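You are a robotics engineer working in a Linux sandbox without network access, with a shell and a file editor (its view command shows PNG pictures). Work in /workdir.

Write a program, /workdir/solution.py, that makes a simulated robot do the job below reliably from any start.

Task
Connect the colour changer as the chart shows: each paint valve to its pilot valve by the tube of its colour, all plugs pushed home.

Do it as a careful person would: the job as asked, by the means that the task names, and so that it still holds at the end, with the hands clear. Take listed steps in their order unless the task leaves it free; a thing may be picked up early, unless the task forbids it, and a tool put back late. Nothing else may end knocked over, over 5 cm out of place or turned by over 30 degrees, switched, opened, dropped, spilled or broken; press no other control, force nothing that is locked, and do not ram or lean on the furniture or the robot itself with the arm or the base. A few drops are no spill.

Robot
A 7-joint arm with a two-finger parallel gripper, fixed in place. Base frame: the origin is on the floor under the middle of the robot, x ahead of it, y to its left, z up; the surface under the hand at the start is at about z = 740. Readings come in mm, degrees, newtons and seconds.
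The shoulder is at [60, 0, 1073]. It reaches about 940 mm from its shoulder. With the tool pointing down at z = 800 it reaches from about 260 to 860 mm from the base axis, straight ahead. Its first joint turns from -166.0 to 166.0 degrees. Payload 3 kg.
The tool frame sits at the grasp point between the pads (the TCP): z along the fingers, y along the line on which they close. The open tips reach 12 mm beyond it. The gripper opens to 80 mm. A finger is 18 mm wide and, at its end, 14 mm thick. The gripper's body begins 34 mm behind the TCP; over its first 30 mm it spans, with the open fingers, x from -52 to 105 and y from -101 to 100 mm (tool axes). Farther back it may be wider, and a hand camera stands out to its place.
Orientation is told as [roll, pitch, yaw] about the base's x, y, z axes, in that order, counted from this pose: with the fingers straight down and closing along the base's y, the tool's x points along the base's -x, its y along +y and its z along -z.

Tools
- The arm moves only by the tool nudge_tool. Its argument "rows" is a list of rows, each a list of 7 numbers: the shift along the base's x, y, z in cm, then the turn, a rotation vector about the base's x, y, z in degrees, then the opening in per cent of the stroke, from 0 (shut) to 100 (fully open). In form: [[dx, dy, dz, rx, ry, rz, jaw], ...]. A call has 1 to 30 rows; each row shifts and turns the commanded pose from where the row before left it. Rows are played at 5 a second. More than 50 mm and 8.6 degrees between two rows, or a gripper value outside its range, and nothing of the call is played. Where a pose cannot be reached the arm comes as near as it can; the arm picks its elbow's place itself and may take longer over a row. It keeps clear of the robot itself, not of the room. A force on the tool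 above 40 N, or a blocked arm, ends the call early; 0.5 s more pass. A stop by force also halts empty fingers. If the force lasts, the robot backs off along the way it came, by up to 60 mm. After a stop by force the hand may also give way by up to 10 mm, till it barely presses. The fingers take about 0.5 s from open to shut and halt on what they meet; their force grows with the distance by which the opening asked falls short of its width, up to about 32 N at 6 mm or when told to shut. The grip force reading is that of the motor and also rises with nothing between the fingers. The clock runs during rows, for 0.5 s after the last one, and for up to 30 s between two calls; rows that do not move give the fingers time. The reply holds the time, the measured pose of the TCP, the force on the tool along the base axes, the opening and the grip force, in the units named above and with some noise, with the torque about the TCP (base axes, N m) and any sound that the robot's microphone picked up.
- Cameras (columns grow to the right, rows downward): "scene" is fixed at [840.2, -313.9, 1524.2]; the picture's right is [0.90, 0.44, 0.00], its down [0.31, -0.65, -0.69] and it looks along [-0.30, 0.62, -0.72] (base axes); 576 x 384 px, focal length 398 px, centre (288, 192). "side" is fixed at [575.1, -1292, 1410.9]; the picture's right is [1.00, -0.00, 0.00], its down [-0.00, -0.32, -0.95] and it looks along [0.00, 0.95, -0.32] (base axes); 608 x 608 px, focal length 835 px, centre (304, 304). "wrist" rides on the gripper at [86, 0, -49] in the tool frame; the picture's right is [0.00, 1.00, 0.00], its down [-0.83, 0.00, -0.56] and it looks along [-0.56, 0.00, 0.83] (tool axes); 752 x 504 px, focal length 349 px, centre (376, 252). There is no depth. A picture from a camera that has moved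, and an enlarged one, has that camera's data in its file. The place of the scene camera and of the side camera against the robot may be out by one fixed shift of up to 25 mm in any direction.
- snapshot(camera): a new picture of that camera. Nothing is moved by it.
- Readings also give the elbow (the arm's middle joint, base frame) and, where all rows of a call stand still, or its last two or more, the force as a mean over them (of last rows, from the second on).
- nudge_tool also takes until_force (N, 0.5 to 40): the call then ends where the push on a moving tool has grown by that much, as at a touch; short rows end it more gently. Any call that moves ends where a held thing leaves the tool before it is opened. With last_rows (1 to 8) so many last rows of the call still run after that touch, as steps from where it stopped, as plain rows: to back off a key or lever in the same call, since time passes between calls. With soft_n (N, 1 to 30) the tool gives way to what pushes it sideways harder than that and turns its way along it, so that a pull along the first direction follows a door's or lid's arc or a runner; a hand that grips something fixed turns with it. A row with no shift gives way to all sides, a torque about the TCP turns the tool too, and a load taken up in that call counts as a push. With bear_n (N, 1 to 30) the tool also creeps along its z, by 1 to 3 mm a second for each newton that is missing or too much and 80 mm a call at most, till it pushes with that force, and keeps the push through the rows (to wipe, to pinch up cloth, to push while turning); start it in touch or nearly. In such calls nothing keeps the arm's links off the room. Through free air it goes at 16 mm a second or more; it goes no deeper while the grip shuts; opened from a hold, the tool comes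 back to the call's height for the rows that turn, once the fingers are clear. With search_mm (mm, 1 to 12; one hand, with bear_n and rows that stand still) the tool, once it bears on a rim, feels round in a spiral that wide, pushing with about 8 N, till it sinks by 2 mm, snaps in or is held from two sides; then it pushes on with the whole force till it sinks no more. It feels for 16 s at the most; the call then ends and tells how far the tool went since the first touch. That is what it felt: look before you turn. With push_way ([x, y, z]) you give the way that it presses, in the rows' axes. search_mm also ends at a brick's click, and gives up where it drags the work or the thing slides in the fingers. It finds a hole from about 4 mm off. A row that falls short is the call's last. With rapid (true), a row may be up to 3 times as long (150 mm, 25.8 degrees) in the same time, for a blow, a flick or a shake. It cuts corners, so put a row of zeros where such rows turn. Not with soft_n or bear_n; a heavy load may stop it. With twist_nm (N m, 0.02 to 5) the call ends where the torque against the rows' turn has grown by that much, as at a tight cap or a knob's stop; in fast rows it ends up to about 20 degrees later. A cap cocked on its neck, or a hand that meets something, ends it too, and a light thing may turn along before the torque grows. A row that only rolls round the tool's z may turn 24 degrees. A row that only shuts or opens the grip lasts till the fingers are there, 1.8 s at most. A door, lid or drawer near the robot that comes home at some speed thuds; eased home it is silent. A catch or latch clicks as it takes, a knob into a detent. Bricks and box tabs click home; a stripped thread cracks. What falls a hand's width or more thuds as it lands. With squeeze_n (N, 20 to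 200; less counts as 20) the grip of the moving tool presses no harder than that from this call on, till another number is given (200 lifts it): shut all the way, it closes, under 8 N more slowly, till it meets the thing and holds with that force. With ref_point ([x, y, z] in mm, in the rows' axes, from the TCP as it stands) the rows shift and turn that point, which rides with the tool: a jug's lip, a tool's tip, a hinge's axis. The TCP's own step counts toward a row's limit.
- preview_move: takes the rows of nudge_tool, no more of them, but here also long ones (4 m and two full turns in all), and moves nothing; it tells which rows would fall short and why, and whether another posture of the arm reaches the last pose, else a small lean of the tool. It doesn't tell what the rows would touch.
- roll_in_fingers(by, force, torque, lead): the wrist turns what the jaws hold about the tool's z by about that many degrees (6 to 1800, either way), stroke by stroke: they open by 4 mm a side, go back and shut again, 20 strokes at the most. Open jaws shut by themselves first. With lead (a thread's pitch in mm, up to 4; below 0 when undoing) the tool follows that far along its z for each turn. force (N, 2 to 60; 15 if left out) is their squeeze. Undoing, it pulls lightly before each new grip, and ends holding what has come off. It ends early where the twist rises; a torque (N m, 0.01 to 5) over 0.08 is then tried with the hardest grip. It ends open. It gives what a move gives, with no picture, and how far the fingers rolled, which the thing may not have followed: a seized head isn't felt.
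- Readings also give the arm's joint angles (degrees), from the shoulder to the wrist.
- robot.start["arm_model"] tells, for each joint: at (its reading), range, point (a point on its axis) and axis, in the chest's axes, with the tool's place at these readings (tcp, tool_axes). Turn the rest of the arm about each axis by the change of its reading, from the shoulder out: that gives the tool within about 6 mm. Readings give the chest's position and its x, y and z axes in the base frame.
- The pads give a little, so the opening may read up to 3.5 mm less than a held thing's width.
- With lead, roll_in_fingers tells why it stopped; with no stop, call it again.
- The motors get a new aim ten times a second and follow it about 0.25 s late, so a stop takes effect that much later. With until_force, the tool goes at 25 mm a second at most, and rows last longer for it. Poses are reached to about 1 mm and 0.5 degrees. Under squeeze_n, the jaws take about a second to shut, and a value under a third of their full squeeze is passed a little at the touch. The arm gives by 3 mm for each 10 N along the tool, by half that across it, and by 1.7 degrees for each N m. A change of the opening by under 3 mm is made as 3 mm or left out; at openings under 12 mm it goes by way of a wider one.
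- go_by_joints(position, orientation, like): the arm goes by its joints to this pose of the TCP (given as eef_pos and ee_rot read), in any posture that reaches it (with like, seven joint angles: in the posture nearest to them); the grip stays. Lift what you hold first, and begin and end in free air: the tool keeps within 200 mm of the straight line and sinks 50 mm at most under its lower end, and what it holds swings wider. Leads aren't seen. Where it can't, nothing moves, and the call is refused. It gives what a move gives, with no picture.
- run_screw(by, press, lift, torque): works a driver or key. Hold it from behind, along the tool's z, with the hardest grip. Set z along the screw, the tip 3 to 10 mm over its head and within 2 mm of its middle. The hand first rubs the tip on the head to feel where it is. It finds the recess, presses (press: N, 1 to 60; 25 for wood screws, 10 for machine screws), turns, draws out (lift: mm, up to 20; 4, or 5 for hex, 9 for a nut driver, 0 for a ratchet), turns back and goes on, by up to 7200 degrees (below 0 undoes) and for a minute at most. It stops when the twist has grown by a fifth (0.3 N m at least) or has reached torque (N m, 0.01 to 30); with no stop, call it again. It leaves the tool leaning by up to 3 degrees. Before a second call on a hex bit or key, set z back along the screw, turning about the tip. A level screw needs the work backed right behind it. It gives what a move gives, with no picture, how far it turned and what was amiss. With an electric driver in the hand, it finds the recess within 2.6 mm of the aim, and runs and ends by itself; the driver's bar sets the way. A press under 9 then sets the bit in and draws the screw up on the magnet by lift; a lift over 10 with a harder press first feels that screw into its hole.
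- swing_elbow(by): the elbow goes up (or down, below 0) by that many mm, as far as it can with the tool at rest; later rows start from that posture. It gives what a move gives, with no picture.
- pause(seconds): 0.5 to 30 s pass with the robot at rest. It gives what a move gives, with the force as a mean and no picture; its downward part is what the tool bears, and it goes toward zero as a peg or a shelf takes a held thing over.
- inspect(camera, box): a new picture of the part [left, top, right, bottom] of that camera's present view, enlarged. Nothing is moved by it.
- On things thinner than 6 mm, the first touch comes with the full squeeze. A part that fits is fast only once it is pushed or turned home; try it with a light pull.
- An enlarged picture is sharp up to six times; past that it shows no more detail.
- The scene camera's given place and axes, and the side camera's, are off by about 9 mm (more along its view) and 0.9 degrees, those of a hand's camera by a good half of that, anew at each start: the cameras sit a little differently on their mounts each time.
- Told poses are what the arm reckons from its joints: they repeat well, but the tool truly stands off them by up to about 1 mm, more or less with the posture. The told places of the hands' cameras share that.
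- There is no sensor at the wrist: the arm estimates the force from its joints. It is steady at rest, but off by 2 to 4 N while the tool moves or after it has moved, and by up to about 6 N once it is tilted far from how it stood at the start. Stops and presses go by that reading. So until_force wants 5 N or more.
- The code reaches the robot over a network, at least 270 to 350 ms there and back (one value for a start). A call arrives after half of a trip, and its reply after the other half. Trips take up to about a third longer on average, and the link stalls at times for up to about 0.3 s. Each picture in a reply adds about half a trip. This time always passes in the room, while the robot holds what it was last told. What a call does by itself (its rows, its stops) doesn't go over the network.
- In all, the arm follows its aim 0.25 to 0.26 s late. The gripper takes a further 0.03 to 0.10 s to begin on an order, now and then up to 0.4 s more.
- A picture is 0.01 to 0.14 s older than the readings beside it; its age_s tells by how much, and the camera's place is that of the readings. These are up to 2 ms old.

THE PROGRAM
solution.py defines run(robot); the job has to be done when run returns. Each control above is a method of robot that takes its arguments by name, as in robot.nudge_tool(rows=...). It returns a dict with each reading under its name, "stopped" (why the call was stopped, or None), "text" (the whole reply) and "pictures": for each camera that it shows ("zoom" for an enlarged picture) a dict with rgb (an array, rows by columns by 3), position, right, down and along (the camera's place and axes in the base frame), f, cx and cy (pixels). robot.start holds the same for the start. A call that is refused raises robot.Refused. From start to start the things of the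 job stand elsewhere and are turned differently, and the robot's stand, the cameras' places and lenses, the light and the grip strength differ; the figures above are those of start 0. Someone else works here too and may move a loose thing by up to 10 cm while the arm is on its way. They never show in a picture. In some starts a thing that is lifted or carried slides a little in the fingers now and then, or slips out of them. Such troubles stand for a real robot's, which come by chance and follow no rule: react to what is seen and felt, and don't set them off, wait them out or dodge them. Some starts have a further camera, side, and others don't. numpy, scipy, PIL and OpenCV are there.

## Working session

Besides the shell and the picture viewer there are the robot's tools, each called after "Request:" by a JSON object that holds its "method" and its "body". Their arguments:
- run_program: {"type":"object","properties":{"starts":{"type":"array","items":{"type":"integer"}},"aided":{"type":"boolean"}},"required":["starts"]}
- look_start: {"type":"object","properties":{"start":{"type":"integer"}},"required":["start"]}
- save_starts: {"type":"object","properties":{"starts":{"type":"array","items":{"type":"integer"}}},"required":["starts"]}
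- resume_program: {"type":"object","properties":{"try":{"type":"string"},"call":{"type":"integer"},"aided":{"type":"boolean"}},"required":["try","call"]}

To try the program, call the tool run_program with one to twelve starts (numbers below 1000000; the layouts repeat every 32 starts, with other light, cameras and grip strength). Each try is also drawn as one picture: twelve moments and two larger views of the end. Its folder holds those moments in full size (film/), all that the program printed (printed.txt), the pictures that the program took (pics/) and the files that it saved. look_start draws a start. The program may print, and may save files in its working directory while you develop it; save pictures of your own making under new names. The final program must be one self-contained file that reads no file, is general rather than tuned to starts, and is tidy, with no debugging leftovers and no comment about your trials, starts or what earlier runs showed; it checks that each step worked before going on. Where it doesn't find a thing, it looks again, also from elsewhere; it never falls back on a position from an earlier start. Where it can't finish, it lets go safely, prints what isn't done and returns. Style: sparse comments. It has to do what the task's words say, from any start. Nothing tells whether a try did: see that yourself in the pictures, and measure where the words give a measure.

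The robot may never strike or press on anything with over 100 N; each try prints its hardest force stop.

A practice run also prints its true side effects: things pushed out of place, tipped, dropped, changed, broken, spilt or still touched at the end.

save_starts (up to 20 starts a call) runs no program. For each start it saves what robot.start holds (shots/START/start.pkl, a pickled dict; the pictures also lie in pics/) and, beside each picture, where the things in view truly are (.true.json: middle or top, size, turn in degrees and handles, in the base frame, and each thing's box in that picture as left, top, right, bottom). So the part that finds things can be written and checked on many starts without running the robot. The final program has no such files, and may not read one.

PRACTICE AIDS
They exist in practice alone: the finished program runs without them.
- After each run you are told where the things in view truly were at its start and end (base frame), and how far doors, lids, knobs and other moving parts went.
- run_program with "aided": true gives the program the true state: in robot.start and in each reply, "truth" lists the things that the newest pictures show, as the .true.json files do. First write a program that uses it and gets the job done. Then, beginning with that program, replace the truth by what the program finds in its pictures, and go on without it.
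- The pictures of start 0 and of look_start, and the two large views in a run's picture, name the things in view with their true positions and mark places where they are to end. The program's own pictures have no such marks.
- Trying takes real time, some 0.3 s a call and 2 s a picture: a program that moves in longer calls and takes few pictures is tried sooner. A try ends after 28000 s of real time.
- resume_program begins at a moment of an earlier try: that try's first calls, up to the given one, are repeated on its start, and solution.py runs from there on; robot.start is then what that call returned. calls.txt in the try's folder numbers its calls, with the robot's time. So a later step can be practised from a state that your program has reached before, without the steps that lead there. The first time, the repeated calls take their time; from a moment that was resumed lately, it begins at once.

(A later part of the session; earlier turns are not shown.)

```bash
cd /workdir && cat src/c_see.py src/c_socket.py src/d_chart.py
```

```text
def colour_planes(rgb, grey):
    """Brightness and the two chroma components, balanced so that `grey` is neutral."""
    r, g, b = np.moveaxis(rgb.astype(np.float32) * np.float32(grey.mean() / grey), -1, 0)
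    return (r + g + b) / 3, r - (g + b) / 2, (g - b) * np.float32(0.866)


def neutral_of(rgb):
    pixels = rgb[::4, ::4].reshape(-1, 3).astype(float)
    low, high = pixels.min(1), pixels.max(1)
    pixels = pixels[(low > 50) & (high < 245) & (low > 0.72 * high)]
    return np.median(pixels / pixels.mean(1, keepdims=True), 0) if len(pixels) > 50 else np.ones(3)


class Sight(View):
    """A wrist view with a soft mask (0 to 255) for each tube colour and for brass."""

    BANDS = {"red": (-25, 12), "orange": (12, 38), "brown": (10, 35), "yellow": (42, 75),
             "brass": (33, 68), "green": (90, 175), "blue": (190, 243), "purple": (247, 315)}

    def __init__(self, picture, frame, mount):
        super().__init__(picture, frame, mount)
        self.light, self.a, self.b = colour_planes(self.rgb, neutral_of(self.rgb))
        a, b = blur(self.a, 0.6), blur(self.b, 0.6)
        hue, chroma = np.degrees(np.arctan2(b, a)), np.hypot(a, b)
        hue -= 9 * blur(ramp(self.rgb[..., 0].astype(np.float32), 246, 254), 0.8)
        small = cv2.medianBlur(self.light[::3, ::3].clip(0, 255).astype(np.uint8), 21)
        ground = np.maximum(cv2.resize(small, hue.shape[::-1]).astype(np.float32), 60)
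        tinted = ramp(chroma / (self.light + 40), 0.10, 0.24)
        masks = {name: tinted * ramp(abs(wrap(hue - (lo + hi) / 2)) - (hi - lo) / 2, 2, -2)
                 for name, (lo, hi) in self.BANDS.items()}
        level = (ground + np.percentile(ground, 70)) / 2
        pale = blur(self.light, 0.7)
        vivid = cv2.dilate((1.25 * chroma + 0.4 * pale) * masks["orange"], np.ones((5, 5))) / level
        masks["orange"] *= ramp(vivid, 0.74, 0.86)
        masks["brown"] *= ramp(vivid, 0.92, 0.80)
        masks["white"] = (1 - tinted) * ramp(pale / np.maximum(ground, level).clip(0, 225), 1.02, 1.12)
        self.masks = {name: np.uint8(255 * mask) for name, mask in masks.items()}
        self.ridges = {colour: np.uint8(blur(self.masks[colour], 1.6)) for colour in COLOURS}

    def contrast(self, name, pixels):
        """Values that are higher on the named material than around it."""
        if name == "white":
            return lookup(self.light, pixels)
        hue = np.radians(np.mean(self.BANDS[name]))
        return lookup(self.a, pixels) * np.cos(hue) + lookup(self.b, pixels) * np.sin(hue)

    def clear(self, pixels):
        """Whether pixels are in the picture and not on the open fingers."""
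        u, v = pixels[..., 0], pixels[..., 1]
        side, down = abs(u - self.centre[0]) / self.f, (v - self.centre[1]) / self.f
        hidden = (down > 0.21) & (side > 0.27) & (side < 0.45 + down)
        return (u >= 0) & (v >= 0) & (u <= self.rgb.shape[1] - 1) & (v <= self.rgb.shape[0] - 1) & ~hidden


class Probe:
    """Reads pictures at points in space, as a mean over the sights that show each point."""

    def __init__(self, sights, points):
        self.sights = sights
        self.pixels = [sight.project(points).astype(np.float32) for sight in sights]
        seen = [sight.clear(pixels) for sight, pixels in zip(sights, self.pixels)]
        self.count = sum(seen)
        self.weights = [np.float32(ok / np.maximum(self.count, 1.5) / 255) for ok in seen]

    def mean(self, images):
        return sum(lookup(image, pixels) * weight
                   for image, pixels, weight in zip(images, self.pixels, self.weights))

    def mask(self, name):
        return self.mean(sight.masks[name] for sight in self.sights)


class Plug:
    """pose: the barrel's middle (x, y, z), then the pin's yaw and pitch; under: the colours across its tube."""

    def __init__(self, colour, pose):
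        self.colour, self.pose = colour, np.array(pose, float)
        self.score, self.doubt, self.tube = 0.0, 0.0, np.zeros((0, 3))
        self.socket = self.mate = None
        self.under = set()

    @property
    def pos(self):
        return self.pose[:3]

    @property
    def axis(self):
        return heading(*self.pose[3:])

    def along(self, distances):
        return self.pos + np.multiply.outer(distances, self.axis)


def plug_axes(pose):
    axis, side = heading(*pose[3:]), heading(pose[3] + 90)
    return np.stack([axis, side, heading(pose[3], pose[4] + 90)], 1)


def plug_outline(view, pose, pin=True):
    """Visible outline of each part: plug-frame points, picture normals, part, whether on the barrel."""
    axes = plug_axes(pose)
    eye = (view.pos - pose[:3]) @ axes

    def seen(points):
        return view.project(points @ axes.T + pose[:3])

    def surface(s, radius, angle):
        return np.stack(np.broadcast_arrays(s, radius * np.cos(angle), radius * np.sin(angle)), -1)

    facing, apart = np.arctan2(eye[2], eye[1]), np.hypot(*eye[1:])
    outlines, hulls = [], []
    for rear, front, r0, r1 in PLUG_PARTS:
        r_at_eye = r0 + (r1 - r0) * (eye[0] - rear) / (front - rear)
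        limb = np.arccos(np.clip(r_at_eye / apart, -1, 1))
        angles = np.linspace(-np.pi, np.pi, int(5 * r1), endpoint=False)
        points, beside, rims = [], [], []
        for s, radius, cap_shows in ((rear, r0, eye[0] < rear), (front, r1, eye[0] > front)):
            edge = facing + angles[(abs(angles) < limb) != cap_shows]
            points.append(surface(s, radius, edge))
            beside.append(surface(s, radius, edge + 0.01))
            rims.append(surface(s, radius, angles))
        share = np.arange(1.5, front - rear - 1, 2.5) / (front - rear)
        for side in (-limb, limb) if 0 < limb < np.pi else ():
            for line, t in ((points, share), (beside, share + 0.01)):
                line.append(surface(rear + t * (front - rear), r0 + t * (r1 - r0), facing + side))
        points, rims = np.vstack(points), seen(np.vstack(rims))
        normals = unit(seen(np.vstack(beside)) - seen(points))[:, ::-1] * [1, -1]
        normals *= np.sign(((seen(points) - rims.mean(0)) * normals).sum(1, keepdims=True))
        outlines.append((points, normals))
        hulls.append(cv2.convexHull(rims.astype(np.float32)))

    nearest = 0 if eye[0] > PLUG_SHOULDER else 2 if eye[0] < -PLUG_SHOULDER else 1
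    result = []
    for part, (points, normals) in enumerate(outlines):
        inside = np.array([[cv2.pointPolygonTest(hull, tuple(uv), False) > 0 for hull in hulls]
                           for uv in seen(points) + normals])
        show = ~inside[:, abs(np.arange(3) - nearest) < abs(part - nearest)].any(1)
        show &= (points[:, 0] > PLUG_TAIL + 0.1) & (pin | (points[:, 0] < PLUG_SHOULDER - 3))
        result.append((points[show], normals[show], np.full(show.sum(), part), inside[show].any(1)))
    return [np.concatenate(column) for column in zip(*result)]


def edge_profiles(sight, colour, pose, offsets, pin):
    """How strongly the picture steps down across the plug's outline, at offsets in mm."""
    points, normals, part, inner = plug_outline(sight, pose, pin)
    pixels = sight.project(points @ plug_axes(pose).T + pose[:3])
    scale = sight.f / ((pose[:3] - sight.pos) @ sight.axes[:, 2])
    lines = pixels[:, None] + scale * offsets[:, None] * normals[:, None]
    lines = lines.clip(0, np.array(sight.light.shape[::-1]) - 1)
    own, brass = sight.contrast(colour, lines), sight.contrast("brass", lines)
    profile = np.where((part == 1)[:, None], own, brass)
    distinct = colour not in ("orange", "yellow", "brown")
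    profile[inner] = distinct * (2 * profile - own - brass)[inner]
    spacing = offsets[1] - offsets[0]
    sigma = max(0.8 / scale, 0.12)
    steps = -2.5 * sigma / spacing * ndimage.gaussian_filter1d(profile, sigma / spacing, order=1)
    return points, normals, pixels, scale, steps


def fit_plug(sights, colour, pose, doubt, reaches=(3.0, 2.0, 1.5), pin=True):
    """Pulls the plug's outline onto edges; doubt(pose) gives the residuals of what is expected."""
    support = 0.0
    for reach in reaches:
        offsets = np.linspace(-reach - 1, reach + 1, 61)
        found = []
        for sight in sights:
            points, normals, pixels, scale, steps = edge_profiles(sight, colour, pose, offsets, pin)
            best = (steps * np.exp(-0.3 * (offsets / reach) ** 4)).argmax(1)
            weight = ramp(steps[np.arange(len(best)), best], 4, 20)
            target = pixels + scale * offsets[best, None] * normals
            found.append((sight, points, normals * (weight / scale)[:, None], target, weight))

        def misfit(x, found=found):
            axes = plug_axes(x)
            errors = [((sight.project(points @ axes.T + x[:3]) - target) * pull).sum(1)
                      for sight, points, pull, target, _ in found]
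            return np.concatenate(errors + [doubt(x)])

        fit = least_squares(misfit, pose, loss="cauchy", f_scale=reach / 3, max_nfev=8)
        weights = np.concatenate([item[-1] for item in found])
        pose, support = fit.x, np.mean(weights * (abs(fit.fun[:len(weights)]) < weights * reach / 2))
    return pose, support


def plug_score(sights, colour, poses):
    """How well the masks match plugs at these poses, 1 at best."""
    poses = np.asarray(poses)[..., None, :]
    axis, side = heading(poses[..., 3], poses[..., 4]), heading(poses[..., 3] + 90)

    def share(name, spots):
        s, t = np.array(spots, float).T[:, :, None]
        points = poses[..., :3] + s * axis + t * side
        return Probe(sights, points).mask(name).mean(-1)

    barrel = share(colour, [(s, t) for s in (-9, -3, 3, 9) for t in (-4.5, 0, 4.5)])
    around = share(colour, [(s, t * u) for s, t in ((-19, 8), (-7, 10), (7, 10), (20, 7)) for u in (-1, 1)])
    pin, ferrule = share("brass", [(19, 0), (23, 0)]), share("brass", [(-16, 0), (-19, 0)])
    tube = share(colour, [(-27, 0), (-31, 0), (-35, 0)]) - share(colour, [(30, 0), (34, 0)])
    return 0.45 * (barrel - around) + 0.2 * (pin + ferrule) + 0.15 * tube


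def lying(pose):
    return [0.03 * (pose[2] - PLUG_R), 0.03 * pose[4], min(pose[2] - PLUG_R + 2, 0)]


def overlap(one, other):
    a, b = (plug.along(np.arange(-12, 13, 3.0)) * [1, 1, 0.5] for plug in (one, other))
    return np.linalg.norm(a[:, None] - b, axis=-1).min() < 6


def trace_tube(sights, plug, length, goal=None):
    """Follows a tube from its plug by a beam search for a smooth line that all sights agree on."""
    images = [sight.ridges[plug.colour] for sight in sights]
    bends = np.array([(yaw, pitch) for yaw in (-24, -14, -7, -2, 2, 7, 14, 24) for pitch in (-9, -3, 0, 3, 9)])
    effort = (bends[:, 0] / 40) ** 2 + (bends[:, 1] / 30) ** 2
    paths = plug.along(np.array([[PLUG_TAIL]]))
    angles, costs = np.array([[plug.pose[3] + 180, -plug.pose[4]]]), np.zeros(1)
    for left in np.arange(length - TUBE_STEP, -1, -TUBE_STEP):
        turned = angles[:, None] + bends
        tips = paths[:, -1:] + TUBE_STEP * heading(turned[..., 0], turned[..., 1])
        cost = costs[:, None] + effort + 1 - Probe(sights, tips).mean(images)
        cost += 0.3 * np.maximum(1 - tips[..., 2], 0) + 0.001 * tips[..., 2] + 2 * (changer_height(tips) > 0)
        rank = cost if goal is None else cost + 0.2 * np.maximum(
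            np.linalg.norm(tips - goal, axis=-1) - left - 12, 0)
        order = rank.ravel().argsort()[:1000]
        tips, turned = tips.reshape(-1, 3)[order], turned.reshape(-1, 2)[order]
        cells = np.rint(np.c_[tips / [1.5, 1.5, 2], turned / 10]) @ 1000.0 ** np.arange(5)
        keep = np.sort(np.unique(cells, return_index=True)[1])[:90]
        paths = np.concatenate([paths[order[keep] // len(bends)], tips[keep, None]], 1)
        angles, costs = turned[keep], cost.ravel()[order[keep]]
    return paths[0], Probe(sights, paths[0]).mean(images)


def judged_plug(sights, colour, pose):
    """A loose plug fitted from a rough pose, scored by masks, edges and the tube behind it."""
    pose, support = fit_plug(sights, colour, pose, lying)
    plug = Plug(colour, pose)
    backing = trace_tube(sights, plug, 45)[1][2:].mean()
    plug.score = 0.4 * plug_score(sights, colour, pose) + 0.35 * support + 0.25 * backing
    plug.info = (plug_score(sights, colour, pose), support, backing)  # DEV
    return plug


def find_loose(sights, levels, colour, known):
    """The plugs of a colour that are not among the known ones."""
    wanted = 2 - sum(plug.colour == colour for plug in known)
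    spots = []
    for points, probe, by_brass in levels if wanted else ():
        thick = blur(probe.mask(colour) ** 2, 2) * by_brass
        for i, j in np.argwhere((thick > 0.2) & (thick == cv2.dilate(thick, np.ones((9, 9))))):
            spots.append((thick[i, j], *points[i, j]))
    tries = np.array([[x, y, 0, yaw, 0] for x in range(-6, 7, 2) for y in range(-6, 7, 2)
                      for yaw in range(-180, 180, 12)])
    rough = []
    for _, *place in sorted(spots, reverse=True)[:14]:
        near = [sight for sight in sights if sight.clear(sight.project(np.array(place)))]
        if len(near) > 1:
            poses = tries + np.r_[place, 0, 0]
            scores = plug_score(near, colour, poses)
            rough.append((scores.max(), poses[scores.argmax()], near))
    plugs = []
    for score, pose, near in sorted(rough, key=lambda item: -item[0])[:8]:
        sure = [plug for plug in plugs if plug.score > 0.72]
        if score < 0.35 or len(sure) >= wanted:
            break
        if any(overlap(Plug(colour, pose), other) for other in known + sure):
            continue
        plug = judged_plug(near, colour, pose)
        if plug.score < 0.78:
            plug = max(plug, judged_plug(near, colour, pose + [0, 0, 0, 180, 0]), key=lambda p: p.score)
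        plug.pose[3] = wrap(plug.pose[3])
        if plug.score > 0.5 and not any(overlap(plug, other) and other.score >= plug.score
                                        for other in known + plugs):
            plugs = [other for other in plugs if not overlap(plug, other)] + [plug]
    return sorted(plugs, key=lambda plug: -plug.score)[:wanted]


def seat(y):
    return np.array([-PLUG_SHOULDER, y, SOCKET_Z, 0, 0])


def find_seated(sights, colour, y, expected):
    """The plug of that colour in the socket at y, if there is one."""
    plug = Plug(colour, seat(y))
    plug.score, plug.socket = 1.0, y
    near = [sight for sight in sights if sight.clear(sight.project(plug.pos))]
    share = Probe(near, grid([-20, -15, -10], [y - 3, y + 3], SOCKET_Z)).mask(colour).mean() if near else 0
    if expected and share < 0.5: LOG("weak seated", colour, y, share)  # DEV
    if expected or share < 0.3:
        return plug if expected and share > 0.15 else None
    plug.pose, support = fit_plug(near, colour, seat(y), lambda pose: (pose - seat(y)) * [0.02, 0.3, 0.5, 0.1, 0.2],
                                  pin=False)
    ferrule = Probe(near, plug.along(np.array([-16.0, -19]))).mask("brass").mean()
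    return plug if support > 0.35 and ferrule > 0.3 and (abs(plug.pose - seat(y)) < IN_SOCKET).all() else None


def find_plugs(sights, sockets, seated, known):
    """The known plugs and all others in sight; sockets gives each colour's two y."""
    known = list(known)
    for colour, ys in sockets.items():
        for y in ys:
            if all(plug.socket != y for plug in known) and sum(plug.colour == colour for plug in known) < 2:
                known += filter(None, [find_seated(sights, colour, y, y in seated)])
    levels = []
    for z in (PLUG_R, 17, 28, SOCKET_Z) if len(known) < len(SOCKET_Y) else ():
        points = grid(np.arange(-340, 120, 2.0), np.arange(-600, 600, 2.0), z)
        probe = Probe(sights, points)
        by_brass = ramp(cv2.dilate(probe.mask("brass"), np.ones((21, 21))), 0.2, 0.6)
        levels.append((points, probe, by_brass * (changer_height(points) == 0)))
    loose = [plug for colour in COLOURS for plug in find_loose(sights, levels, colour, known)]
    for plug in sorted(loose, key=lambda plug: -plug.score):
        if not any(overlap(plug, other) for other in known):
            plug.socket = next((y for y in sockets[plug.colour]
                                if (abs(plug.pose - seat(y)) < IN_SOCKET).all()), None)
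            known.append(plug)
    return known


def lying_across(sights, plug, plugs):
    """The colours that hide this plug's tube where they cross it."""
    line = resample(plug.tube, 5 * len(plug.tube))
    for other in plugs:
        near = line[cdist(line[:, :2], other.tube[:, :2]).min(1) < 8]
        if other.colour != plug.colour and len(near):
            probe = Probe(sights, near)
            hidden = np.minimum(probe.mask(other.colour), 1 - probe.mask(plug.colour))
            if (hidden - 0.15).clip(0).sum() > 1:
                yield other.colour


def join_up(sights, found):
    """Pairs the plugs and traces their tubes. A hidden mate is added, with no score, at its tube's end."""
    plugs, full = list(found), int(TUBE_LENGTH / TUBE_STEP) + 1
    for plug in found:
        plug.mate = next((p for p in found if p.colour == plug.colour and p is not plug), None)
        plug.tube = None
    for plug in found:
        if plug.tube is not None:
            continue
        goal = plug.mate and plug.mate.along(PLUG_TAIL)
        line, backing = trace_tube(sights, plug, TUBE_LENGTH, goal)
        seen = ndimage.uniform_filter1d(backing, 7) > 0.25
        seen[:4] = True
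        plug.tube = line[np.logical_and.accumulate(seen)]
        if plug.mate is None:
            yaw = yaw_of(plug.tube[-1] - plug.tube[-4])
            end = plug.tube[-1] + (TUBE_STEP * (full - len(plug.tube)) - PLUG_TAIL) * heading(yaw)
            plug.mate = Plug(plug.colour, [*end[:2], PLUG_R, yaw, 0])
            plug.mate.mate, plug.mate.tube = plug, plug.mate.along(np.array([PLUG_TAIL]))
            plugs.append(plug.mate)
        elif seen.all() and np.linalg.norm(line[-1] - goal) < 12:
            plug.mate.tube = np.vstack([goal, line[-2::-1]])
    for plug in plugs:
        plug.under = plug.mate.under = plug.under.union(lying_across(sights, plug, plugs))
    return plugs


def find_arc(view, image, centre, span, reach, shade):
    """Where a round pattern, shade(radius), best matches an upright strip: its contrast and its middle."""
    def strip(margin):
        return grid(0, cell * np.arange(-20 - margin // 2, 21 + margin // 2),
                    cell * np.arange(round(span[0] / cell) - margin, round(span[1] / cell) + margin))

    cell = 0.2
    template = blur(shade(np.linalg.norm(strip(0), axis=-1)), 1.5)
    patch = view.sample(image, centre + strip(round(reach / cell)))
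    scores = cv2.matchTemplate(patch, template, cv2.TM_CCOEFF)
    score, shift = peak(scores * (1 - 0.3 * np.linspace(-1, 1, scores.shape[1]) ** 2))
    return score / (template.size * template.var()), centre + np.r_[0, shift * cell]


def find_held(view, expected, y):
    """The held plug and the socket's hole, from a close view between the shut fingers."""
    rgb, socket = blur(view.rgb, 1), np.array([0, y, SOCKET_Z])
    brass = (rgb[..., 0] - rgb[..., 2]) / (rgb[..., 0] + 20)
    ring, hole = find_arc(view, brass, socket, (-9.5, 8), 3, lambda r: (r > 5.75) & (r < 8.5))
    hole = hole if ring > 0.25 else socket
    face = np.median(view.sample(rgb, hole + [[0, 0, -9.5], [0, -3, -9], [0, 3, -9], [0, -5, 0], [0, 5, 0]]), 0)
    solid = ramp(np.linalg.norm(rgb - face, axis=-1), 15, 45)
    half = np.array([PLUG_SHOULDER, 0, 0])
    edge, front = find_arc(view, solid, expected + half, (5.2, 7.4), 5, lambda r: r < 6.4)
    groove = cv2.morphologyEx(np.log(rgb.max(-1) + 10), cv2.MORPH_BLACKHAT, np.ones((25, 1)))
    band, rear = find_arc(view, groove, expected - half, (3, 7), 3.2, lambda r: abs(r - 4.9) < 0.6)
    LOG("held", "ring", ring, hole - socket, "front", edge, front - expected, "rear", band, rear - expected)  # DEV
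    front = front if edge > 0.5 else expected + half
    rear = rear if band > 0.05 else expected - half
    return Plug(None, [*(front + rear) / 2, 0, np.degrees((front - rear)[2] / (2 * PLUG_SHOULDER))]), hole


def glyph(ink):
    """The largest blob of an ink picture, centred and scaled to one height."""
    count, labels, stats, _ = cv2.connectedComponentsWithStats((ink > 0.5).astype(np.uint8))
    if count < 2:
        return np.zeros(32 * 32)
    index = 1 + stats[1:, 4].argmax()
    left, top, width, height, _ = stats[index]
    ink = ink * cv2.dilate((labels == index).astype(np.uint8), np.ones((5, 5)))
    span = np.linspace(-0.6, 0.6, 32)
    places = np.meshgrid(left - 0.5 + (0.5 + span) * width, top - 0.5 + (0.5 + span) * height)
    shape = blur(lookup(ink, np.stack(places, -1)), 1.3).ravel()
    return unit(shape - shape.mean())


def pilot_digits(views):
    """The digit on each pilot valve's label, from the view that faces it best."""
    digits = []
    for y in PILOT_Y:
        points = grid(0, y - np.arange(-9, 9, 0.25), LABEL_Z - np.arange(-7, 7, 0.25)).swapaxes(0, 1)
        usable = [view for view in views if view.clear(view.project(points)).all()]
        if not usable:
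            return None
        view = max(usable, key=lambda v: -v.pos[0] / np.linalg.norm(v.pos - points[0, 0]) ** 2)
        light = view.sample(view.light, points)
        digits.append(glyph(ramp(light, *np.percentile(light, [70, 5]))))
    return np.array(digits)


def number_boxes(light, plain):
    """The chart's dark squares as (middle, glyph), gathered over several levels of darkness."""
    shade = light / np.maximum(blur(cv2.dilate(blur(light, 4), np.ones((91, 91))), 15), 1)
    found = []
    for level in (0.55, 0.47, 0.4, 0.33, 0.63, 0.7):
        dark = ndimage.binary_fill_holes((shade < level) & plain).astype(np.uint8)
        dark = cv2.morphologyEx(dark, cv2.MORPH_OPEN, np.ones((35, 35)))
        count, labels, stats, middles = cv2.connectedComponentsWithStats(dark)
        for index in range(1, count):
            width, height, area = stats[index, 2:]
            square = 58 < width < 110 and 58 < height < 115 and area > 0.85 * width * height
            if square and middles[index, 1] < 595 and all(abs(middles[index] - old).max() > 50 for old, _ in found):
                inner = cv2.erode((labels == index).astype(np.uint8), np.ones((9, 9)))
                low, high = np.percentile(shade[inner > 0], [25, 95])
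                ink = ramp((shade - low) / (high - low + 1e-6), 0.15, 0.85) * inner
                if high > 1.5 * low and 0.1 < ink.sum() / area < 0.45:
                    found.append((middles[index], glyph(ink)))
    return found


def read_chart(sight, digits):
    """For each colour the index of its pilot valve, or None where the chart is not clear."""
    y, up = np.meshgrid(np.arange(320, -320, -0.5), np.arange(340, 10, -0.5))
    points = np.stack([98 + up * np.sin(np.pi / 6), y, up * np.cos(np.pi / 6)], -1)
    found = number_boxes(sight.sample(sight.light, points), sight.sample(np.hypot(sight.a, sight.b), points) < 22)
    if len(found) < len(COLOURS):
        return None
    boxes, shapes = map(np.array, zip(*found))
    likeness = digits @ shapes.T
    every, matches = linear_sum_assignment(-likeness)
    boxes = boxes[matches]
    columns = boxes[boxes[:, 0].argsort()].reshape(2, -1, 2).mean(1)
    spread = grid([-9, 0, 9], [-9, 0, 9], 0).reshape(-1, 3)[:, :2]
    discs = lookup(points, boxes[:, None] - 0.67 * (columns[1] - columns[0]) + spread)
    value, a, b = (sight.sample(plane, discs).mean(1) for plane in (sight.light, sight.a, sight.b))
    hue, chroma = np.degrees(np.arctan2(b, a)), np.hypot(a, b)
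    unlike = [abs(wrap(hue - centre)) / 30 + ramp(chroma, 40, 15) for centre in HUES.values()]
    unlike = np.array(unlike + [4 * chroma / (value + 1), unlike[1] + chroma / 150])
    pilots = linear_sum_assignment(unlike)[1]
    LOG("chart", len(found), pilots + 1, likeness[every, matches] * 100, unlike[every, pilots])  # DEV
    if likeness[every, matches].min() < 0.6 or unlike[every, pilots].max() > 1.2:
        return None
    return dict(zip(COLOURS, pilots))
```

```bash
cd /workdir && cat src/e1_rod.py src/e2_plan.py
```

```text
# A tube with its two plugs as a chain of links on the bench
LINK, LINKS = 20.0, 22
BENDING, PLUG_DRAG = 2600.0, 5.0
BOW = np.exp(-0.5 * ((np.arange(1, LINKS) - LINKS / 2) / 1.3) ** 2)


def resample(line, count):
    arc = np.r_[0, np.linalg.norm(np.diff(line, axis=0), axis=1).cumsum()]
    return np.stack([np.interp(np.linspace(0, arc[-1], count), arc, column) for column in line.T], 1)


def chain_of(plug):
    """The chain's joints from this plug to its mate; an unseen stretch is taken as a bow."""
    line, back = plug.tube[:, :2], plug.mate.tube[::-1, :2]
    full = int(TUBE_LENGTH / TUBE_STEP) + 1
    if len(line) < len(back):
        line = line[:max(full - len(back), 1)]
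    else:
        back = back[-max(full - len(line), 1):]
    gap, missing = back[0] - line[-1], TUBE_STEP * (full + 1 - len(line) - len(back))
    middle, out = line[-1] + gap / 2, unit(gap[::-1] * [1, -1])
    out *= np.sign(out @ (middle - (line[-5:][0] + back[:5][-1]) / 2))
    depth = 0.5 * np.sqrt(max(missing ** 2 - 1.5 * gap @ gap, 0))
    turn = np.linspace(0, np.pi, 9)[:, None]
    bow = middle - gap / 2 * np.cos(turn) + depth * out * np.sin(turn)
    ends = PLUG_TAIL + LINK * np.array([2.0, 1])
    return np.vstack([plug.along(ends)[:, :2], resample(np.vstack([line, bow, back]), LINKS - 3),
                      plug.mate.along(ends[::-1])[:, :2]])


def bends(chain):
    return wrap(np.diff(yaw_of(np.diff(chain, axis=0))))


def handedness(chain):
    """1 if the bow that is set into the tube's middle turns left, else -1."""
    return 1 if bends(chain) @ BOW ** 0.3 > 0 else -1


def crossed(chain):
    joints = chain @ [1, 1j]
    side = ((joints - joints[:-1, None]) * np.diff(joints).conj()[:, None]).imag
    straddles = side[:, :-1] * side[:, 1:] < -1e-3
    return (straddles & straddles.T).any()


def coiled(chain):
    """Whether a chain crosses itself or is bent much more than its bow needs."""
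    return crossed(chain) or abs(bends(chain[::2])).sum() > 380


def plain_bow(spread, uneven):
    """A chain at rest with its apex at the origin, its plugs toward x and the first one at y = spread."""
    arc = LINK * (LINKS / 2 - np.arange(LINKS + 1)) + uneven
    turn = np.clip(arc / spread, -np.pi / 2, np.pi / 2)
    return np.c_[abs(arc) + abs(spread) * (1 - np.cos(turn) - abs(turn)), spread * np.sin(turn)]


def slide(chain, held, fixed, steps):
    """Where a chain ends up, by bending against friction, for many ways of the held joints.

    steps: (way, step, held joint, xy); fixed: the joints that stay in a socket.
    """
    index = np.arange(LINKS + 1)
    drag = np.where((index < 3) | (index > LINKS - 3), PLUG_DRAG, 1.0)
    lengths = np.linalg.norm(np.diff(chain, axis=0), axis=1)
    angles = np.unwrap(np.radians(yaw_of(np.diff(chain, axis=0))))
    rest = 0.95 * np.pi * handedness(chain) * BOW / BOW.sum()
    stiffness = BENDING * np.r_[50, 2, np.ones(LINKS - 5), 2, 50]
    bend = np.c_[np.zeros((LINKS - 1, 2)), np.diff(np.eye(LINKS), axis=0)]
    elastic = bend.T @ (stiffness[:, None] * bend) + np.diag(np.r_[0, 0, np.full(LINKS, BENDING)])
    before = np.tri(LINKS + 1, LINKS, -1)
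    state = np.tile(np.r_[chain[0], angles], (len(steps), 1))

    def shape():
        links = lengths * np.exp(1j * state[:, 2:])
        return state[:, :1] + 1j * state[:, 1:2] + links @ before.T, links

    for step in np.moveaxis(steps @ [1, 1j], 1, 0):
        start = shape()[0]
        for slack in (3.0, 0.5, 0.2, 0.1):
            joints, links = shape()
            weight, target = drag / (abs(joints - start) + slack), start.copy()
            wall = (joints.real > -6) & (abs(joints.imag) < 307)
            weight[wall], target[wall] = weight[wall] + 3, -6 + 1j * joints.imag[wall]
            weight[:, held], target[:, held] = 3000, step
            weight[:, fixed], target[:, fixed] = 3000, chain[fixed] @ [1, 1j]
            jacobian = np.concatenate([np.broadcast_to([1, 1j], joints.shape + (2,)),
                                       1j * links[:, None] * before], 2)
            weighted = (jacobian.conj() * weight[..., None]).swapaxes(1, 2)
            force = (weighted @ (target - joints)[..., None]).real
            force -= ((stiffness * (state @ bend.T - rest)) @ bend)[..., None]
            state += np.linalg.solve((weighted @ jacobian).real + elastic, force)[..., 0]
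    joints = shape()[0]
    return np.stack([joints.real, joints.imag], -1)


def ride(points, ways, count=20):
    """Steps of points that ride with the hand along ways of (x, y, yaw) corners."""
    poses = np.array([resample(np.array(way, float), count + 1) for way in ways])
    places, turns = poses[..., :2] @ [1, 1j], np.exp(1j * np.radians(poses[..., 2] - poses[:, :1, 2]))
    moved = places[:, 1:, None] + turns[:, 1:, None] * (points @ [1, 1j] - places[:, :1, None])
    return np.stack([moved.real, moved.imag], -1)


LEAN, CARRY_Z = 25.0, 75.0
GRIP_BACK, GRIP_ABOVE, PRESS_X = 5.5, 9.2, -23.0
BLOCKED, BURIED = 3.5, 6.0
HAND = np.array([(x * u, y * v, z) for u in (-1, 1) for v in (-1, -0.5, 0, 0.5, 1)
                 for x, y, z in ((9, 28, 12), (10, 40, -24), (20, 102, -34), (20, 102, -70), (28, 102, -110))]
                + [(x, y * v, z) for v in (-1, 0, 1)
                   for x, y, z in ((-52, 17, -48), (-52, 17, -86), (98, 45, -49), (113, 45, -70))])

# The hand's way in laying out a hanging tube that is held by its bow or by a plug: (ahead, aside, z)
LAY_BY_BOW = np.array([(230, 0, 340), (230, 0, 225), (150, 0, 180), (75, 0, 120), (25, 0, 55), (0, 0, 30)])
LAY_BY_PLUG = np.array([(280, -40, 430), (280, -40, 355), (185, -40, 275), (95, -35, 190), (80, 40, 135),
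                        (125, 55, 80), (180, 55, 30)])


class Grasp:
    """spot: the point to be held; pos: the tool's place."""

    def __init__(self, spot, pos, yaw, lean, opening, cost):
        self.spot, self.pos, self.yaw, self.lean, self.opening, self.cost = spot, pos, yaw, lean, opening, cost

    @property
    def axes(self):
        return tool_axes(self.yaw, self.lean)

    @property
    def hover(self):
        return self.pos - 65 * self.axes[:, 2]


class Move:
    """Takes a plug to a socket or, without one, lays plug or tube elsewhere; way: (x, y, yaw) corners."""

    def __init__(self, plug, grasp, way, cost, socket=None, by_tube=False, heights=CARRY_Z):
        self.plug, self.grasp, self.way, self.cost = plug, grasp, np.array(way), cost
        self.socket, self.by_tube = socket, by_tube
        self.places = np.c_[self.way[:, :2], np.broadcast_to(heights, len(way))]
        self.lifts = np.ptp(heights) > 0
        self.before = self.after = None
        self.twist, self.hindrances = 0.0, {}

    def poses(self):
        return list(zip(self.places, tool_axes(self.way[:, 2], self.grasp.lean)))


def seated_grasp(y):
    return Grasp(seat(y)[:3], np.array([PRESS_X, y, SOCKET_Z + GRIP_ABOVE - 1]), 0, LEAN, 19, 0)


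def plug_beads(plug):
    """Obstacles are rows of (x, y, z, radius, rigid)."""
    stations = np.arange(-20, 24, 3.0)
    radii = np.interp(stations, [-22, -14, -10, 10, 14], [3, 4.5, PLUG_R, PLUG_R, 2.5])
    return np.c_[plug.along(stations), radii, np.full(len(radii), plug.socket is not None)]


def tube_beads(plug):
    index = np.arange(len(plug.tube))
    return np.c_[plug.tube.clip([-1e4, -1e4, TUBE_R]), np.full(len(index), TUBE_R),
                 (index < 2) & (plug.socket is not None)]


def beads(plugs):
    rows = [part(plug) for plug in plugs for part in (plug_beads, tube_beads)]
    return np.vstack(rows + [[-999.0, 0, 0, 0, 0]])


def far_end(plug):
    """Beads of the mate and of the tube beyond this plug's trace."""
    return np.vstack([plug_beads(plug.mate), tube_beads(plug.mate)[:max(68 - len(plug.tube), 0)]])


def lowest(lean):
    """The tool's height at which the fingertips just clear the bench."""
    return 12 * np.cos(np.radians(lean)) + 9 * np.sin(np.radians(abs(lean))) + 1


def crowding(pos, axes, opening, things, doubt=0.0):
    """Cost of what the fingers would meet on their way in to each of several grasps."""
    x, y, z = np.moveaxis((things[:, :3] - pos[:, None]) @ axes, -1, 0)

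    def gap(thickness):
        outside = np.stack([abs(x) - 9, abs(y) - opening[:, None] / 2 - thickness, z - 12])
        return np.linalg.norm(outside.clip(0), axis=0) + outside.max(0).clip(None, 0) - things[:, 3]

    tip, flank = gap(14.5), gap(14.5 + 12 * ramp(z, -6, -24))
    room = np.where(things[:, 4] > 0, flank, tip + 2 * ramp(things[:, 2], 10, 20)).min(1)
    return (0.7 * (3 - room).clip(0) + 0.05 * (-flank.min(1)).clip(0)
            + 0.3 * ramp(room, 10, 0) + doubt * ramp(room, 25, 3))


def hand_cost(arm, pos, axes):
    points = pos[:, None] + HAND @ axes.swapaxes(1, 2)
    height = changer_height(points, 3)
    hits = ((height > 0) & (points[..., 2] < height + 3)).any(1)
    return np.where(hits | (arm.stretch(pos, axes) > REACH), np.inf, 0)


def wrist_cost(arm, pos, yaw):
    """Grows as the hand turns aside, steeply toward the ends of the last joint's range."""
    return (yaw / 125) ** 2 + ((yaw - yaw_of(-arm.inward(pos)) - 35) / 130) ** 8


def laid(plug, chain, socket=None, on_top=False):
    """The two plugs as they would lie with the chain, the first one in that socket or loose."""
    line = resample(chain[2:-2], int(TUBE_LENGTH / TUBE_STEP) + 1)
    droop = (SOCKET_Z - TUBE_R) * np.cos(np.pi / 2 * ramp(TUBE_STEP * np.arange(len(line)), 0, 120)) ** 2
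    tube = np.c_[line, 4 + droop * (socket is not None) + droop[::-1] * (plug.mate.socket is not None)]
    pair = []
    for joints, own, y in ((chain, tube, socket), (chain[::-1], tube[::-1], plug.mate.socket)):
        pose = [*(0.1 * joints[0] + 0.9 * joints[1]), PLUG_R, yaw_of(joints[0] - joints[2]), 0]
        pair.append(Plug(plug.colour, pose if y is None else seat(y)))
        pair[-1].tube, pair[-1].socket, pair[-1].score, pair[-1].doubt = own, y, 1.0, 0.9
        pair[-1].under = set() if on_top else plug.under
    pair[0].mate, pair[1].mate = pair[1], pair[0]
    return tuple(pair)


def threading(move, pair):
    """Cost of lifting a plug out through a connected tube's bow, which is then drawn along to the socket."""
    bow = cv2.convexHull(np.vstack([end.tube for end in pair])[:, :2].astype(np.float32))
    inside = cv2.pointPolygonTest(bow, move.plug.along(PLUG_TAIL)[:2].tolist(), False) > 0
    return 2.5 * inside * ramp(sum(abs(end.socket - move.socket) for end in pair), 235, 330)


def swept(chain, result, others):
    """How many other tubes a chain would brush on its way from one lie to the next."""
    trail = np.linspace(chain, result, 15)
    trail = trail[np.linalg.norm(trail - chain, axis=-1) > 12]
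    return len({plug.colour for plug in others if (cdist(plug.tube[:, :2], trail) < 8).any()
                or (cdist(plug.along(np.array([-10, 5, 20]))[:, :2], trail) < 11).any()})


def anchored(plug):
    return [] if plug.mate.socket is None else [LINKS - 2, LINKS - 1, LINKS]


class Planner:
    """Chooses moves that leave the other loose plugs free to be grasped."""

    def __init__(self, arm, sockets):
        self.arm, self.sockets = arm, sockets
        self.tried = []

    def best(self, colour, spot, pos, yaw, lean, opening, cost, things, doubt=0.0):
        axes = tool_axes(yaw, lean)
        things = things[np.linalg.norm(things[:, :2] - spot[:2], axis=1).argsort()[:150]]
        cost = cost + crowding(pos, axes, opening, things, doubt) + hand_cost(self.arm, pos, axes)
        for move in self.tried:
            if move.plug.colour == colour and np.linalg.norm((move.grasp.spot - spot)[:2]) < 12:
                cost = cost + 0.7 + (abs(yaw - move.grasp.yaw) < 7)
        i = cost.argmin()
        return Grasp(spot, pos[i], yaw[i], lean[i], opening[i], cost[i])

    def plug_grasp(self, plug, others, doubt=0.0):
        """The best grasp from which a plug can be pushed home."""
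        things = np.vstack([others, tube_beads(plug)[6:], far_end(plug)])
        close = things[abs(things[:, :2] - plug.pos[:2]).max(1) < 35]
        offsets = close[:, None, :3] - plug.along(np.arange(-20, 25, 4.0))
        covered = (np.linalg.norm(offsets[..., :2], axis=-1) < close[:, 3:4] + 3) & (offsets[..., 2] > 2)
        tilt = np.clip(plug.pose[4], -35, 4) if abs(plug.pose[4]) > 3.5 else 0
        skew, back, lean = grid(np.arange(-40, 41, 10), [3, GRIP_BACK, 8.5], LEAN + tilt).reshape(-1, 3).T
        yaw, slant = plug.pose[3] + skew, np.radians(abs(skew))
        pos = plug.along(2 - back) - 2 * heading(yaw, tilt) + GRIP_ABOVE * heading(yaw, tilt + 90)
        flat = tilt == 0 and plug.pos[2] < PLUG_R + 2
        pos[:, 2] = np.maximum(0 if flat else pos[:, 2], lowest(lean))
        opening = 2 * (PLUG_R / np.cos(slant) + 11 * np.tan(slant) + 2.5)
        cost = ((skew / 28) ** 2 + abs(back - GRIP_BACK) / 8 + wrist_cost(self.arm, pos, yaw) + abs(tilt) / 30
                + ((plug.pose[4] - tilt) / 7) ** 2 + 1.5 * covered.any())
        return self.best(plug.colour, plug.pos, pos, yaw, lean, opening, cost, things, doubt)

    def shifting_grasp(self, colour, spot, direction, radius, things):
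        """The best grasp of a plug or tube that is only to be laid elsewhere."""
        skew, turn, lean = grid([-40, -20, 0, 20, 40], [0, 180], [0, LEAN]).reshape(-1, 3).T
        yaw, slant = wrap(direction + skew + turn), np.radians(abs(skew))
        pos = spot + (lean / 12)[:, None] * heading(yaw)
        pos[:, 2] = np.maximum(lowest(lean), spot[2] + 6)
        opening = 2 * (radius / np.cos(slant) + 9 * np.tan(slant) + 4)
        straightened = wrist_cost(self.arm, pos, yaw - direction).clip(0, 3)
        overhang = ramp(spot[0], -335, -385)
        cost = (skew / 45) ** 2 + 0.5 * (wrist_cost(self.arm, pos, yaw) + straightened) + lean / 50 + 4 * overhang
        return self.best(colour, spot, pos, yaw, lean, opening, cost, things)

    def insertion(self, plug, y, others=()):
        grasp = self.plug_grasp(plug, beads(others), plug.doubt)
        x0, y0 = grasp.hover[:2]
        out = min(x0, -70, -25 - 105 * np.sin(np.radians(min(abs(grasp.yaw), 90))))
        way = [(x0, y0, grasp.yaw), (out, y0, grasp.yaw), (-70, y, 0)]
        return Move(plug, grasp, way, grasp.cost if plug.score else np.inf, socket=y)

    def insertions(self, pair):
        """All insertions that can follow from a tube's lie, with the lie that each leaves."""
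        moves = []
        for plug in pair:
            for y in self.sockets[plug.colour]:
                if plug.socket is not None or plug.mate.socket == y:
                    continue
                move, start = self.insertion(plug, y), chain_of(plug)
                way = [(*move.grasp.pos[:2], plug.pose[3]), *move.way, (-PLUG_SHOULDER - GRIP_BACK, y, 0)]
                chain = slide(start, [0, 1, 2], anchored(plug), ride(start[:3], [way], 15))[0]
                move.before, move.after = pair, laid(plug, chain, y)
                if plug.mate.socket is None:
                    half_turn = 180 * np.sign(2 * y - sum(self.sockets[plug.colour]))
                    twisted = crossed(start) or abs(bends(chain).sum() - half_turn) > 180
                    move.twist = 8 * twisted + 4 * coiled(chain)
                    move.after[1].score = plug.mate.score
                moves += [move] + self.insertions(move.after)
        return moves

    def hindrance(self, move, pair):
        """What another tube, lying so, adds to the cost of an insertion."""
        plug = move.plug
        if pair not in move.hindrances:
            things, extra = beads(pair), 0.0
            if move.cost < BLOCKED and np.linalg.norm(things[:, :2] - plug.pos[:2], axis=1).min() < 55:
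                cost = self.plug_grasp(plug, things, max(plug.doubt, pair[0].doubt)).cost
                extra = np.clip(cost - move.cost, 0, BLOCKED)
            if None not in (pair[0].socket, pair[1].socket):
                extra += threading(move, pair)
            if pair[0].colour in plug.under and plug.mate.socket is None:
                interlaced = plug.colour in pair[0].under
                extra += 4 * BLOCKED if interlaced else 1.5 * (pair[0].socket is pair[1].socket is None)
            move.hindrances[pair] = extra
        return move.hindrances[pair]

    def order(self, pairs, moves):
        """Beam search for the cheapest order: its total, and (move, cost, the other tubes then) per step."""
        lies = list(pairs) + [move.after for move in moves]
        before = np.array([lies.index(move.before) for move in moves])
        table = np.array([[self.hindrance(move, lie) if lie[0].colour != move.plug.colour else 0
                           for move in moves] for lie in lies])
        own, twist = np.array([(min(move.cost, BLOCKED), move.twist) for move in moves]).T
        hold = np.array([move.plug.mate.socket is not None for move in moves])
        begun = np.array([(one.socket is None) != (other.socket is None) for one, other in lies], float)
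        states, totals = (np.arange(len(lies)) < len(pairs))[None], np.zeros(1)
        history = []
        for step in range(sum(plug.socket is None for pair in pairs for plug in pair)):
            costs = own + states @ table
            costs = np.where(costs < BLOCKED, costs, BURIED + hold + 0.2 * (costs - BLOCKED))
            parent, chosen = np.nonzero(states[:, before])
            urgency = np.where(costs < BLOCKED, 1.01, 0.995) ** step
            left_waiting = (states @ begun)[:, None] - hold
            sums = totals[parent] + (costs * urgency + twist + 2.5 * left_waiting)[parent, chosen]
            rank = sums.argsort()[:4000]
            parent, chosen, sums = parent[rank], chosen[rank], sums[rank]
            grown, every = states[parent], np.arange(len(parent))
            grown[every, before[chosen]], grown[every, len(pairs) + chosen] = False, True
            keep = np.sort(np.unique(grown @ 2 ** np.arange(len(lies)), return_index=True)[1])
            history.append((states, costs, parent[keep], chosen[keep]))
            states, totals = grown[keep], sums[keep]
        plan, i = [], 0
        for states, costs, parent, chosen in history[::-1]:
            move, cost, i = moves[chosen[i]], costs[parent[i], chosen[i]], parent[i]
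            others = [plug for k in np.flatnonzero(states[i]) if lies[k] is not move.before for plug in lies[k]]
            plan.insert(0, (move, cost, others))
        return totals[0], plan

    def handles(self, plug, others):
        """Up to three places near a plug to shift it by: (grasp, held joints, whether on the tube)."""
        found = []
        if plug.score:
            things = np.vstack([others, far_end(plug), tube_beads(plug)[6:]])
            grasp = self.shifting_grasp(plug.colour, plug.pos, plug.pose[3], PLUG_R, things)
            found.append((grasp.cost - 0.5, grasp, [0, 1, 2], False))
        for end in (plug, plug.mate):
            own, rest = tube_beads(end), np.vstack([others, far_end(end), plug_beads(end)])
            for i in range(2, len(own) - 3, 2):
                arc = TUBE_STEP * i if end is plug else TUBE_LENGTH - TUBE_STEP * i
                if end is plug or arc > TUBE_STEP * len(plug.tube):
                    things = np.vstack([rest, own[:max(i - 7, 0)], own[i + 8:]])
                    direction, joint = yaw_of(own[i - 1] - own[i + 1]), 2 + int(arc / LINK)
                    grasp = self.shifting_grasp(plug.colour, own[i, :3], direction, TUBE_R, things)
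                    found.append((grasp.cost + arc / 80, grasp, [joint, joint + 1], True))
        chosen = []
        for _, grasp, joints, by_tube in sorted(found, key=lambda item: item[0]):
            if grasp.cost < 2 * BURIED and all(abs(joints[0] - other[1][0]) > 2 for other in chosen):
                chosen.append((grasp, joints, by_tube))
        return chosen[:3]

    def shifts(self, plug, handle, others):
        """Moves that lay a plug elsewhere by one handle, costed without regard to how it then lies."""
        (grasp, joints, by_tube), chain, things = handle, chain_of(plug), beads(others)
        start, was_coiled = np.r_[grasp.pos[:2], grasp.yaw], coiled(chain)
        straighten = np.clip(-yaw_of(chain[joints[0]] - chain[joints[-1]]), -90 - grasp.yaw, 170 - grasp.yaw)
        turns = [0, straighten] if joints[0] < 7 and abs(straighten) > 25 else [0]
        ends = start + grid(np.arange(-160, 81, 40), np.arange(-180, 181, 45), turns).reshape(-1, 3)
        slack = LINK * (LINKS - 1.5 - joints[-1]) - 25 if anchored(plug) else np.inf
        ends = ends[(abs(ends[:, :2] - [-165, 0]) < [105, 420]).all(1) & (abs(ends - start).max(1) > 20)
                    & (np.linalg.norm(ends[:, :2] - chain[-3], axis=1) < slack)]
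        if len(ends) == 0:
            return
        steps = ride(chain[joints], [[start, end] for end in ends], 10)
        for end, result in zip(ends, slide(chain, joints, anchored(plug), steps)):
            path = np.linspace(start, end, 12)
            beside = np.linalg.norm(things[:, None, :2] - path[:, :2], axis=-1).min(1) < 30
            height = max([30, grasp.pos[2], *(things[beside, 2] + things[beside, 3] + 20)])
            places = np.c_[path[:, :2], np.r_[np.full(11, height), 16]]
            cost = 2 + grasp.cost + 0.5 * by_tube + joints[0] / 12 + np.linalg.norm(end - start) / 250
            cost += hand_cost(self.arm, places, tool_axes(path[:, 2], grasp.lean)).max()
            cost += (-235 - result[[1, -2], 0]).clip(0).sum() / 10 + (-300 - result[:, 0]).clip(0).mean() / 15
            pushed = joints[0] > 3 and (result[1] - chain[1]) @ plug.axis[:2] > 10
            if cost < np.inf and not pushed:
                backward = (start - end)[:2] @ unit(chain[joints[0]] - chain[joints[-1]])
                cost += np.interp(swept(chain, result, others), [0, 1, 2, 4], [0, 0.8, 2.6, 4])
                cost += 2 * coiled(result) + was_coiled + bool(plug.under) * 2 * ramp(backward, 0, 120)
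                move = Move(plug, grasp, [start, end], cost + (plug.mate.socket is None), None, by_tube, height)
                move.after = laid(plug, result)
                yield move

    def promising_shifts(self, plug, others_now, others_then):
        later = beads(others_then)

        def promise(move):
            costs = [self.plug_grasp(end, later, 1.5).cost for end in move.after if end.socket is None]
            if costs[0] >= BLOCKED:
                move.cost += 2 + (move.after[0].pos[0] - plug.pos[0]) / 40
            return move.cost + sum(cost if cost < BLOCKED else BURIED for cost in costs)

        for handle in self.handles(plug, beads(others_now)):
            yield from sorted(self.shifts(plug, handle, others_now), key=promise)[:3]

    def lifting_handles(self, plug, others):
        """Where to lift a whole tube by: (cost, plug, grasp, held part's direction, arc along the tube or None)."""
        if plug.mate.socket is not None:
            tries = [move.plug.mate.socket for move in self.tried[::-1] if move.plug.colour == plug.colour]
            cost = max(7.5 - 2 * (tries + [None]).index(None) - 4 * coiled(chain_of(plug)), 0)
            yield cost, plug.mate, seated_grasp(plug.mate.socket), 0, None
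            return
        for end in (plug, plug.mate):
            own, rest = tube_beads(end), np.vstack([others, far_end(end)])
            if end.score:
                grasp = self.shifting_grasp(end.colour, end.pos, end.pose[3], PLUG_R, np.vstack([rest, own[6:]]))
                yield grasp.cost + 1 + 2 * bool(end.under), end, grasp, end.pose[3], None
            for i in range(24, min(len(own) - 3, 49), 2):
                things = np.vstack([rest, plug_beads(end), own[:i - 7], own[i + 8:]])
                direction, arc = yaw_of(own[i - 1] - own[i + 1]), TUBE_STEP * i
                grasp = self.shifting_grasp(end.colour, own[i, :3], direction, TUBE_R, things)
                yield grasp.cost + ((arc - TUBE_LENGTH / 2) / 45) ** 2, end, grasp, direction, arc

    def lifts(self, plug, others):
        """Moves that lift a tube clear of all others and lay it out afresh."""
        base, plug, grasp, direction, arc = min(self.lifting_handles(plug, beads(others)), key=lambda item: item[0])
        if base > 2 * BURIED:
            return
        earlier = sum(move.lifts and move.plug.colour == plug.colour for move in self.tried)
        base += 3.5 + 1.5 * (earlier + bool(plug.under))
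        chain, by_tube, things = chain_of(plug), arc is not None, beads(others)[:, :2]
        side, middle = handedness(chain), (-140, chain[:, 1].mean())
        way = (LAY_BY_BOW if by_tube else LAY_BY_PLUG) * [1, side, 1]
        bow = plain_bow(28 * side, arc - TUBE_LENGTH / 2) if by_tube else plain_bow(50 * side, 0)
        rise = [(*grasp.hover[:2], grasp.yaw), (*middle, grasp.yaw), (*middle, grasp.yaw)]
        heights = [grasp.hover[2], 200, way[0, 2], *way[:, 2]]
        for x, y, facing in grid([-280, -240], np.arange(-420, 421, 20), np.arange(-60, 61, 20)).reshape(-1, 3):
            path, result = (points @ turn_z(facing)[:2, :2].T + [x, y] for points in (way[:, :2], bow))
            if abs(result[:, 1]).max() > 480 or (result[:, 0] > np.where(abs(result[:, 1]) < 370, -70, -20)).any():
                continue
            yaw = wrap(grasp.yaw + facing + 90 * side * by_tube - direction - 35) + 35
            move = Move(plug, grasp, rise + [(*place, yaw) for place in path], base, None, by_tube, heights)
            room = cdist(result, things).min(1)
            move.cost += hand_cost(self.arm, move.places, tool_axes(move.way[:, 2], grasp.lean)).max()
            move.cost += wrist_cost(self.arm, move.places[-1], yaw) / 2 + (facing / 70) ** 2
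            move.cost += abs(result[[0, -1], 1].mean() - np.mean(self.sockets[plug.colour])) / 250
            move.cost += 3 * ramp(room, 25, 8).mean() + 1.5 * ramp(room[[0, 1, -2, -1]].min(), 50, 10)
            if move.cost < np.inf:
                move.after = laid(plug, result, on_top=True)
                yield move

    def promising_lifts(self, plug, others_now, others_then):
        later, chosen = beads(others_then), []

        def promise(move):
            return move.cost + sum(min(self.plug_grasp(end, later, 1.5).cost, BURIED) for end in move.after)

        for move in sorted(sorted(self.lifts(plug, others_now), key=lambda move: move.cost)[:60], key=promise):
            if all(np.linalg.norm(move.after[0].pos - other.after[0].pos) > 60 for other in chosen):
                chosen.append(move)
        return chosen[:5]

    def choose(self, plugs):
        """The next move, or None."""
        pairs = {plug.colour: (plug, plug.mate) for plug in plugs}
        options = {colour: self.insertions(pair) for colour, pair in pairs.items()}
        if not any(options.values()):
            return None
        total, plan = self.order(pairs.values(), sum(options.values(), []))
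        LOG("plan", round(total, 1), " ".join(f"{m.plug.colour[:3]}{m.socket:.0f}:{c + m.twist:.1f}" for m, c, _ in plan))  # DEV

        def others(colour):
            return [plug for plug in plugs if plug.colour != colour]

        stuck, choices, lifted = [], [], set()
        for move, cost, others_then in plan:
            colour = move.plug.colour
            plug = move.plug if move.before is pairs[colour] else next(
                first.plug.mate for first, _, _ in plan if first.after is move.before)
            if cost + move.twist >= BLOCKED:
                stuck.append((plug, others_then))
            if plug is move.plug and not choices:
                direct = self.insertion(plug, move.socket, others(colour))
                if direct.cost < BLOCKED:
                    choices.append((total + 4 * (move is not plan[0][0]), direct))
                elif cost < BLOCKED:
                    stuck.append((plug, others_then))
        for plug, others_then in stuck[:3]:
            around = others(plug.colour), others_then
            lifts = [] if plug.colour in lifted else self.promising_lifts(plug, *around)
            lifted.add(plug.colour)
            for move in [*self.promising_shifts(plug, *around), *lifts]:
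                lies = {**pairs, plug.colour: move.after}
                moves = {**options, plug.colour: self.insertions(move.after)}
                gain = total - self.order(lies.values(), sum(moves.values(), []))[0]
                chance = 1 - 0.75 * ramp(move.grasp.cost, 2, 5)
                choices.append((total + move.cost - min(gain, chance * gain), move))
        first = plan[0][0]
        tight = self.insertion(first.plug, first.socket, others(first.plug.colour))
        if BLOCKED <= tight.cost < BURIED:
            choices.append((total + tight.cost - BLOCKED, tight))
        return min(choices, key=lambda choice: choice[0], default=(0, None))[1]
```

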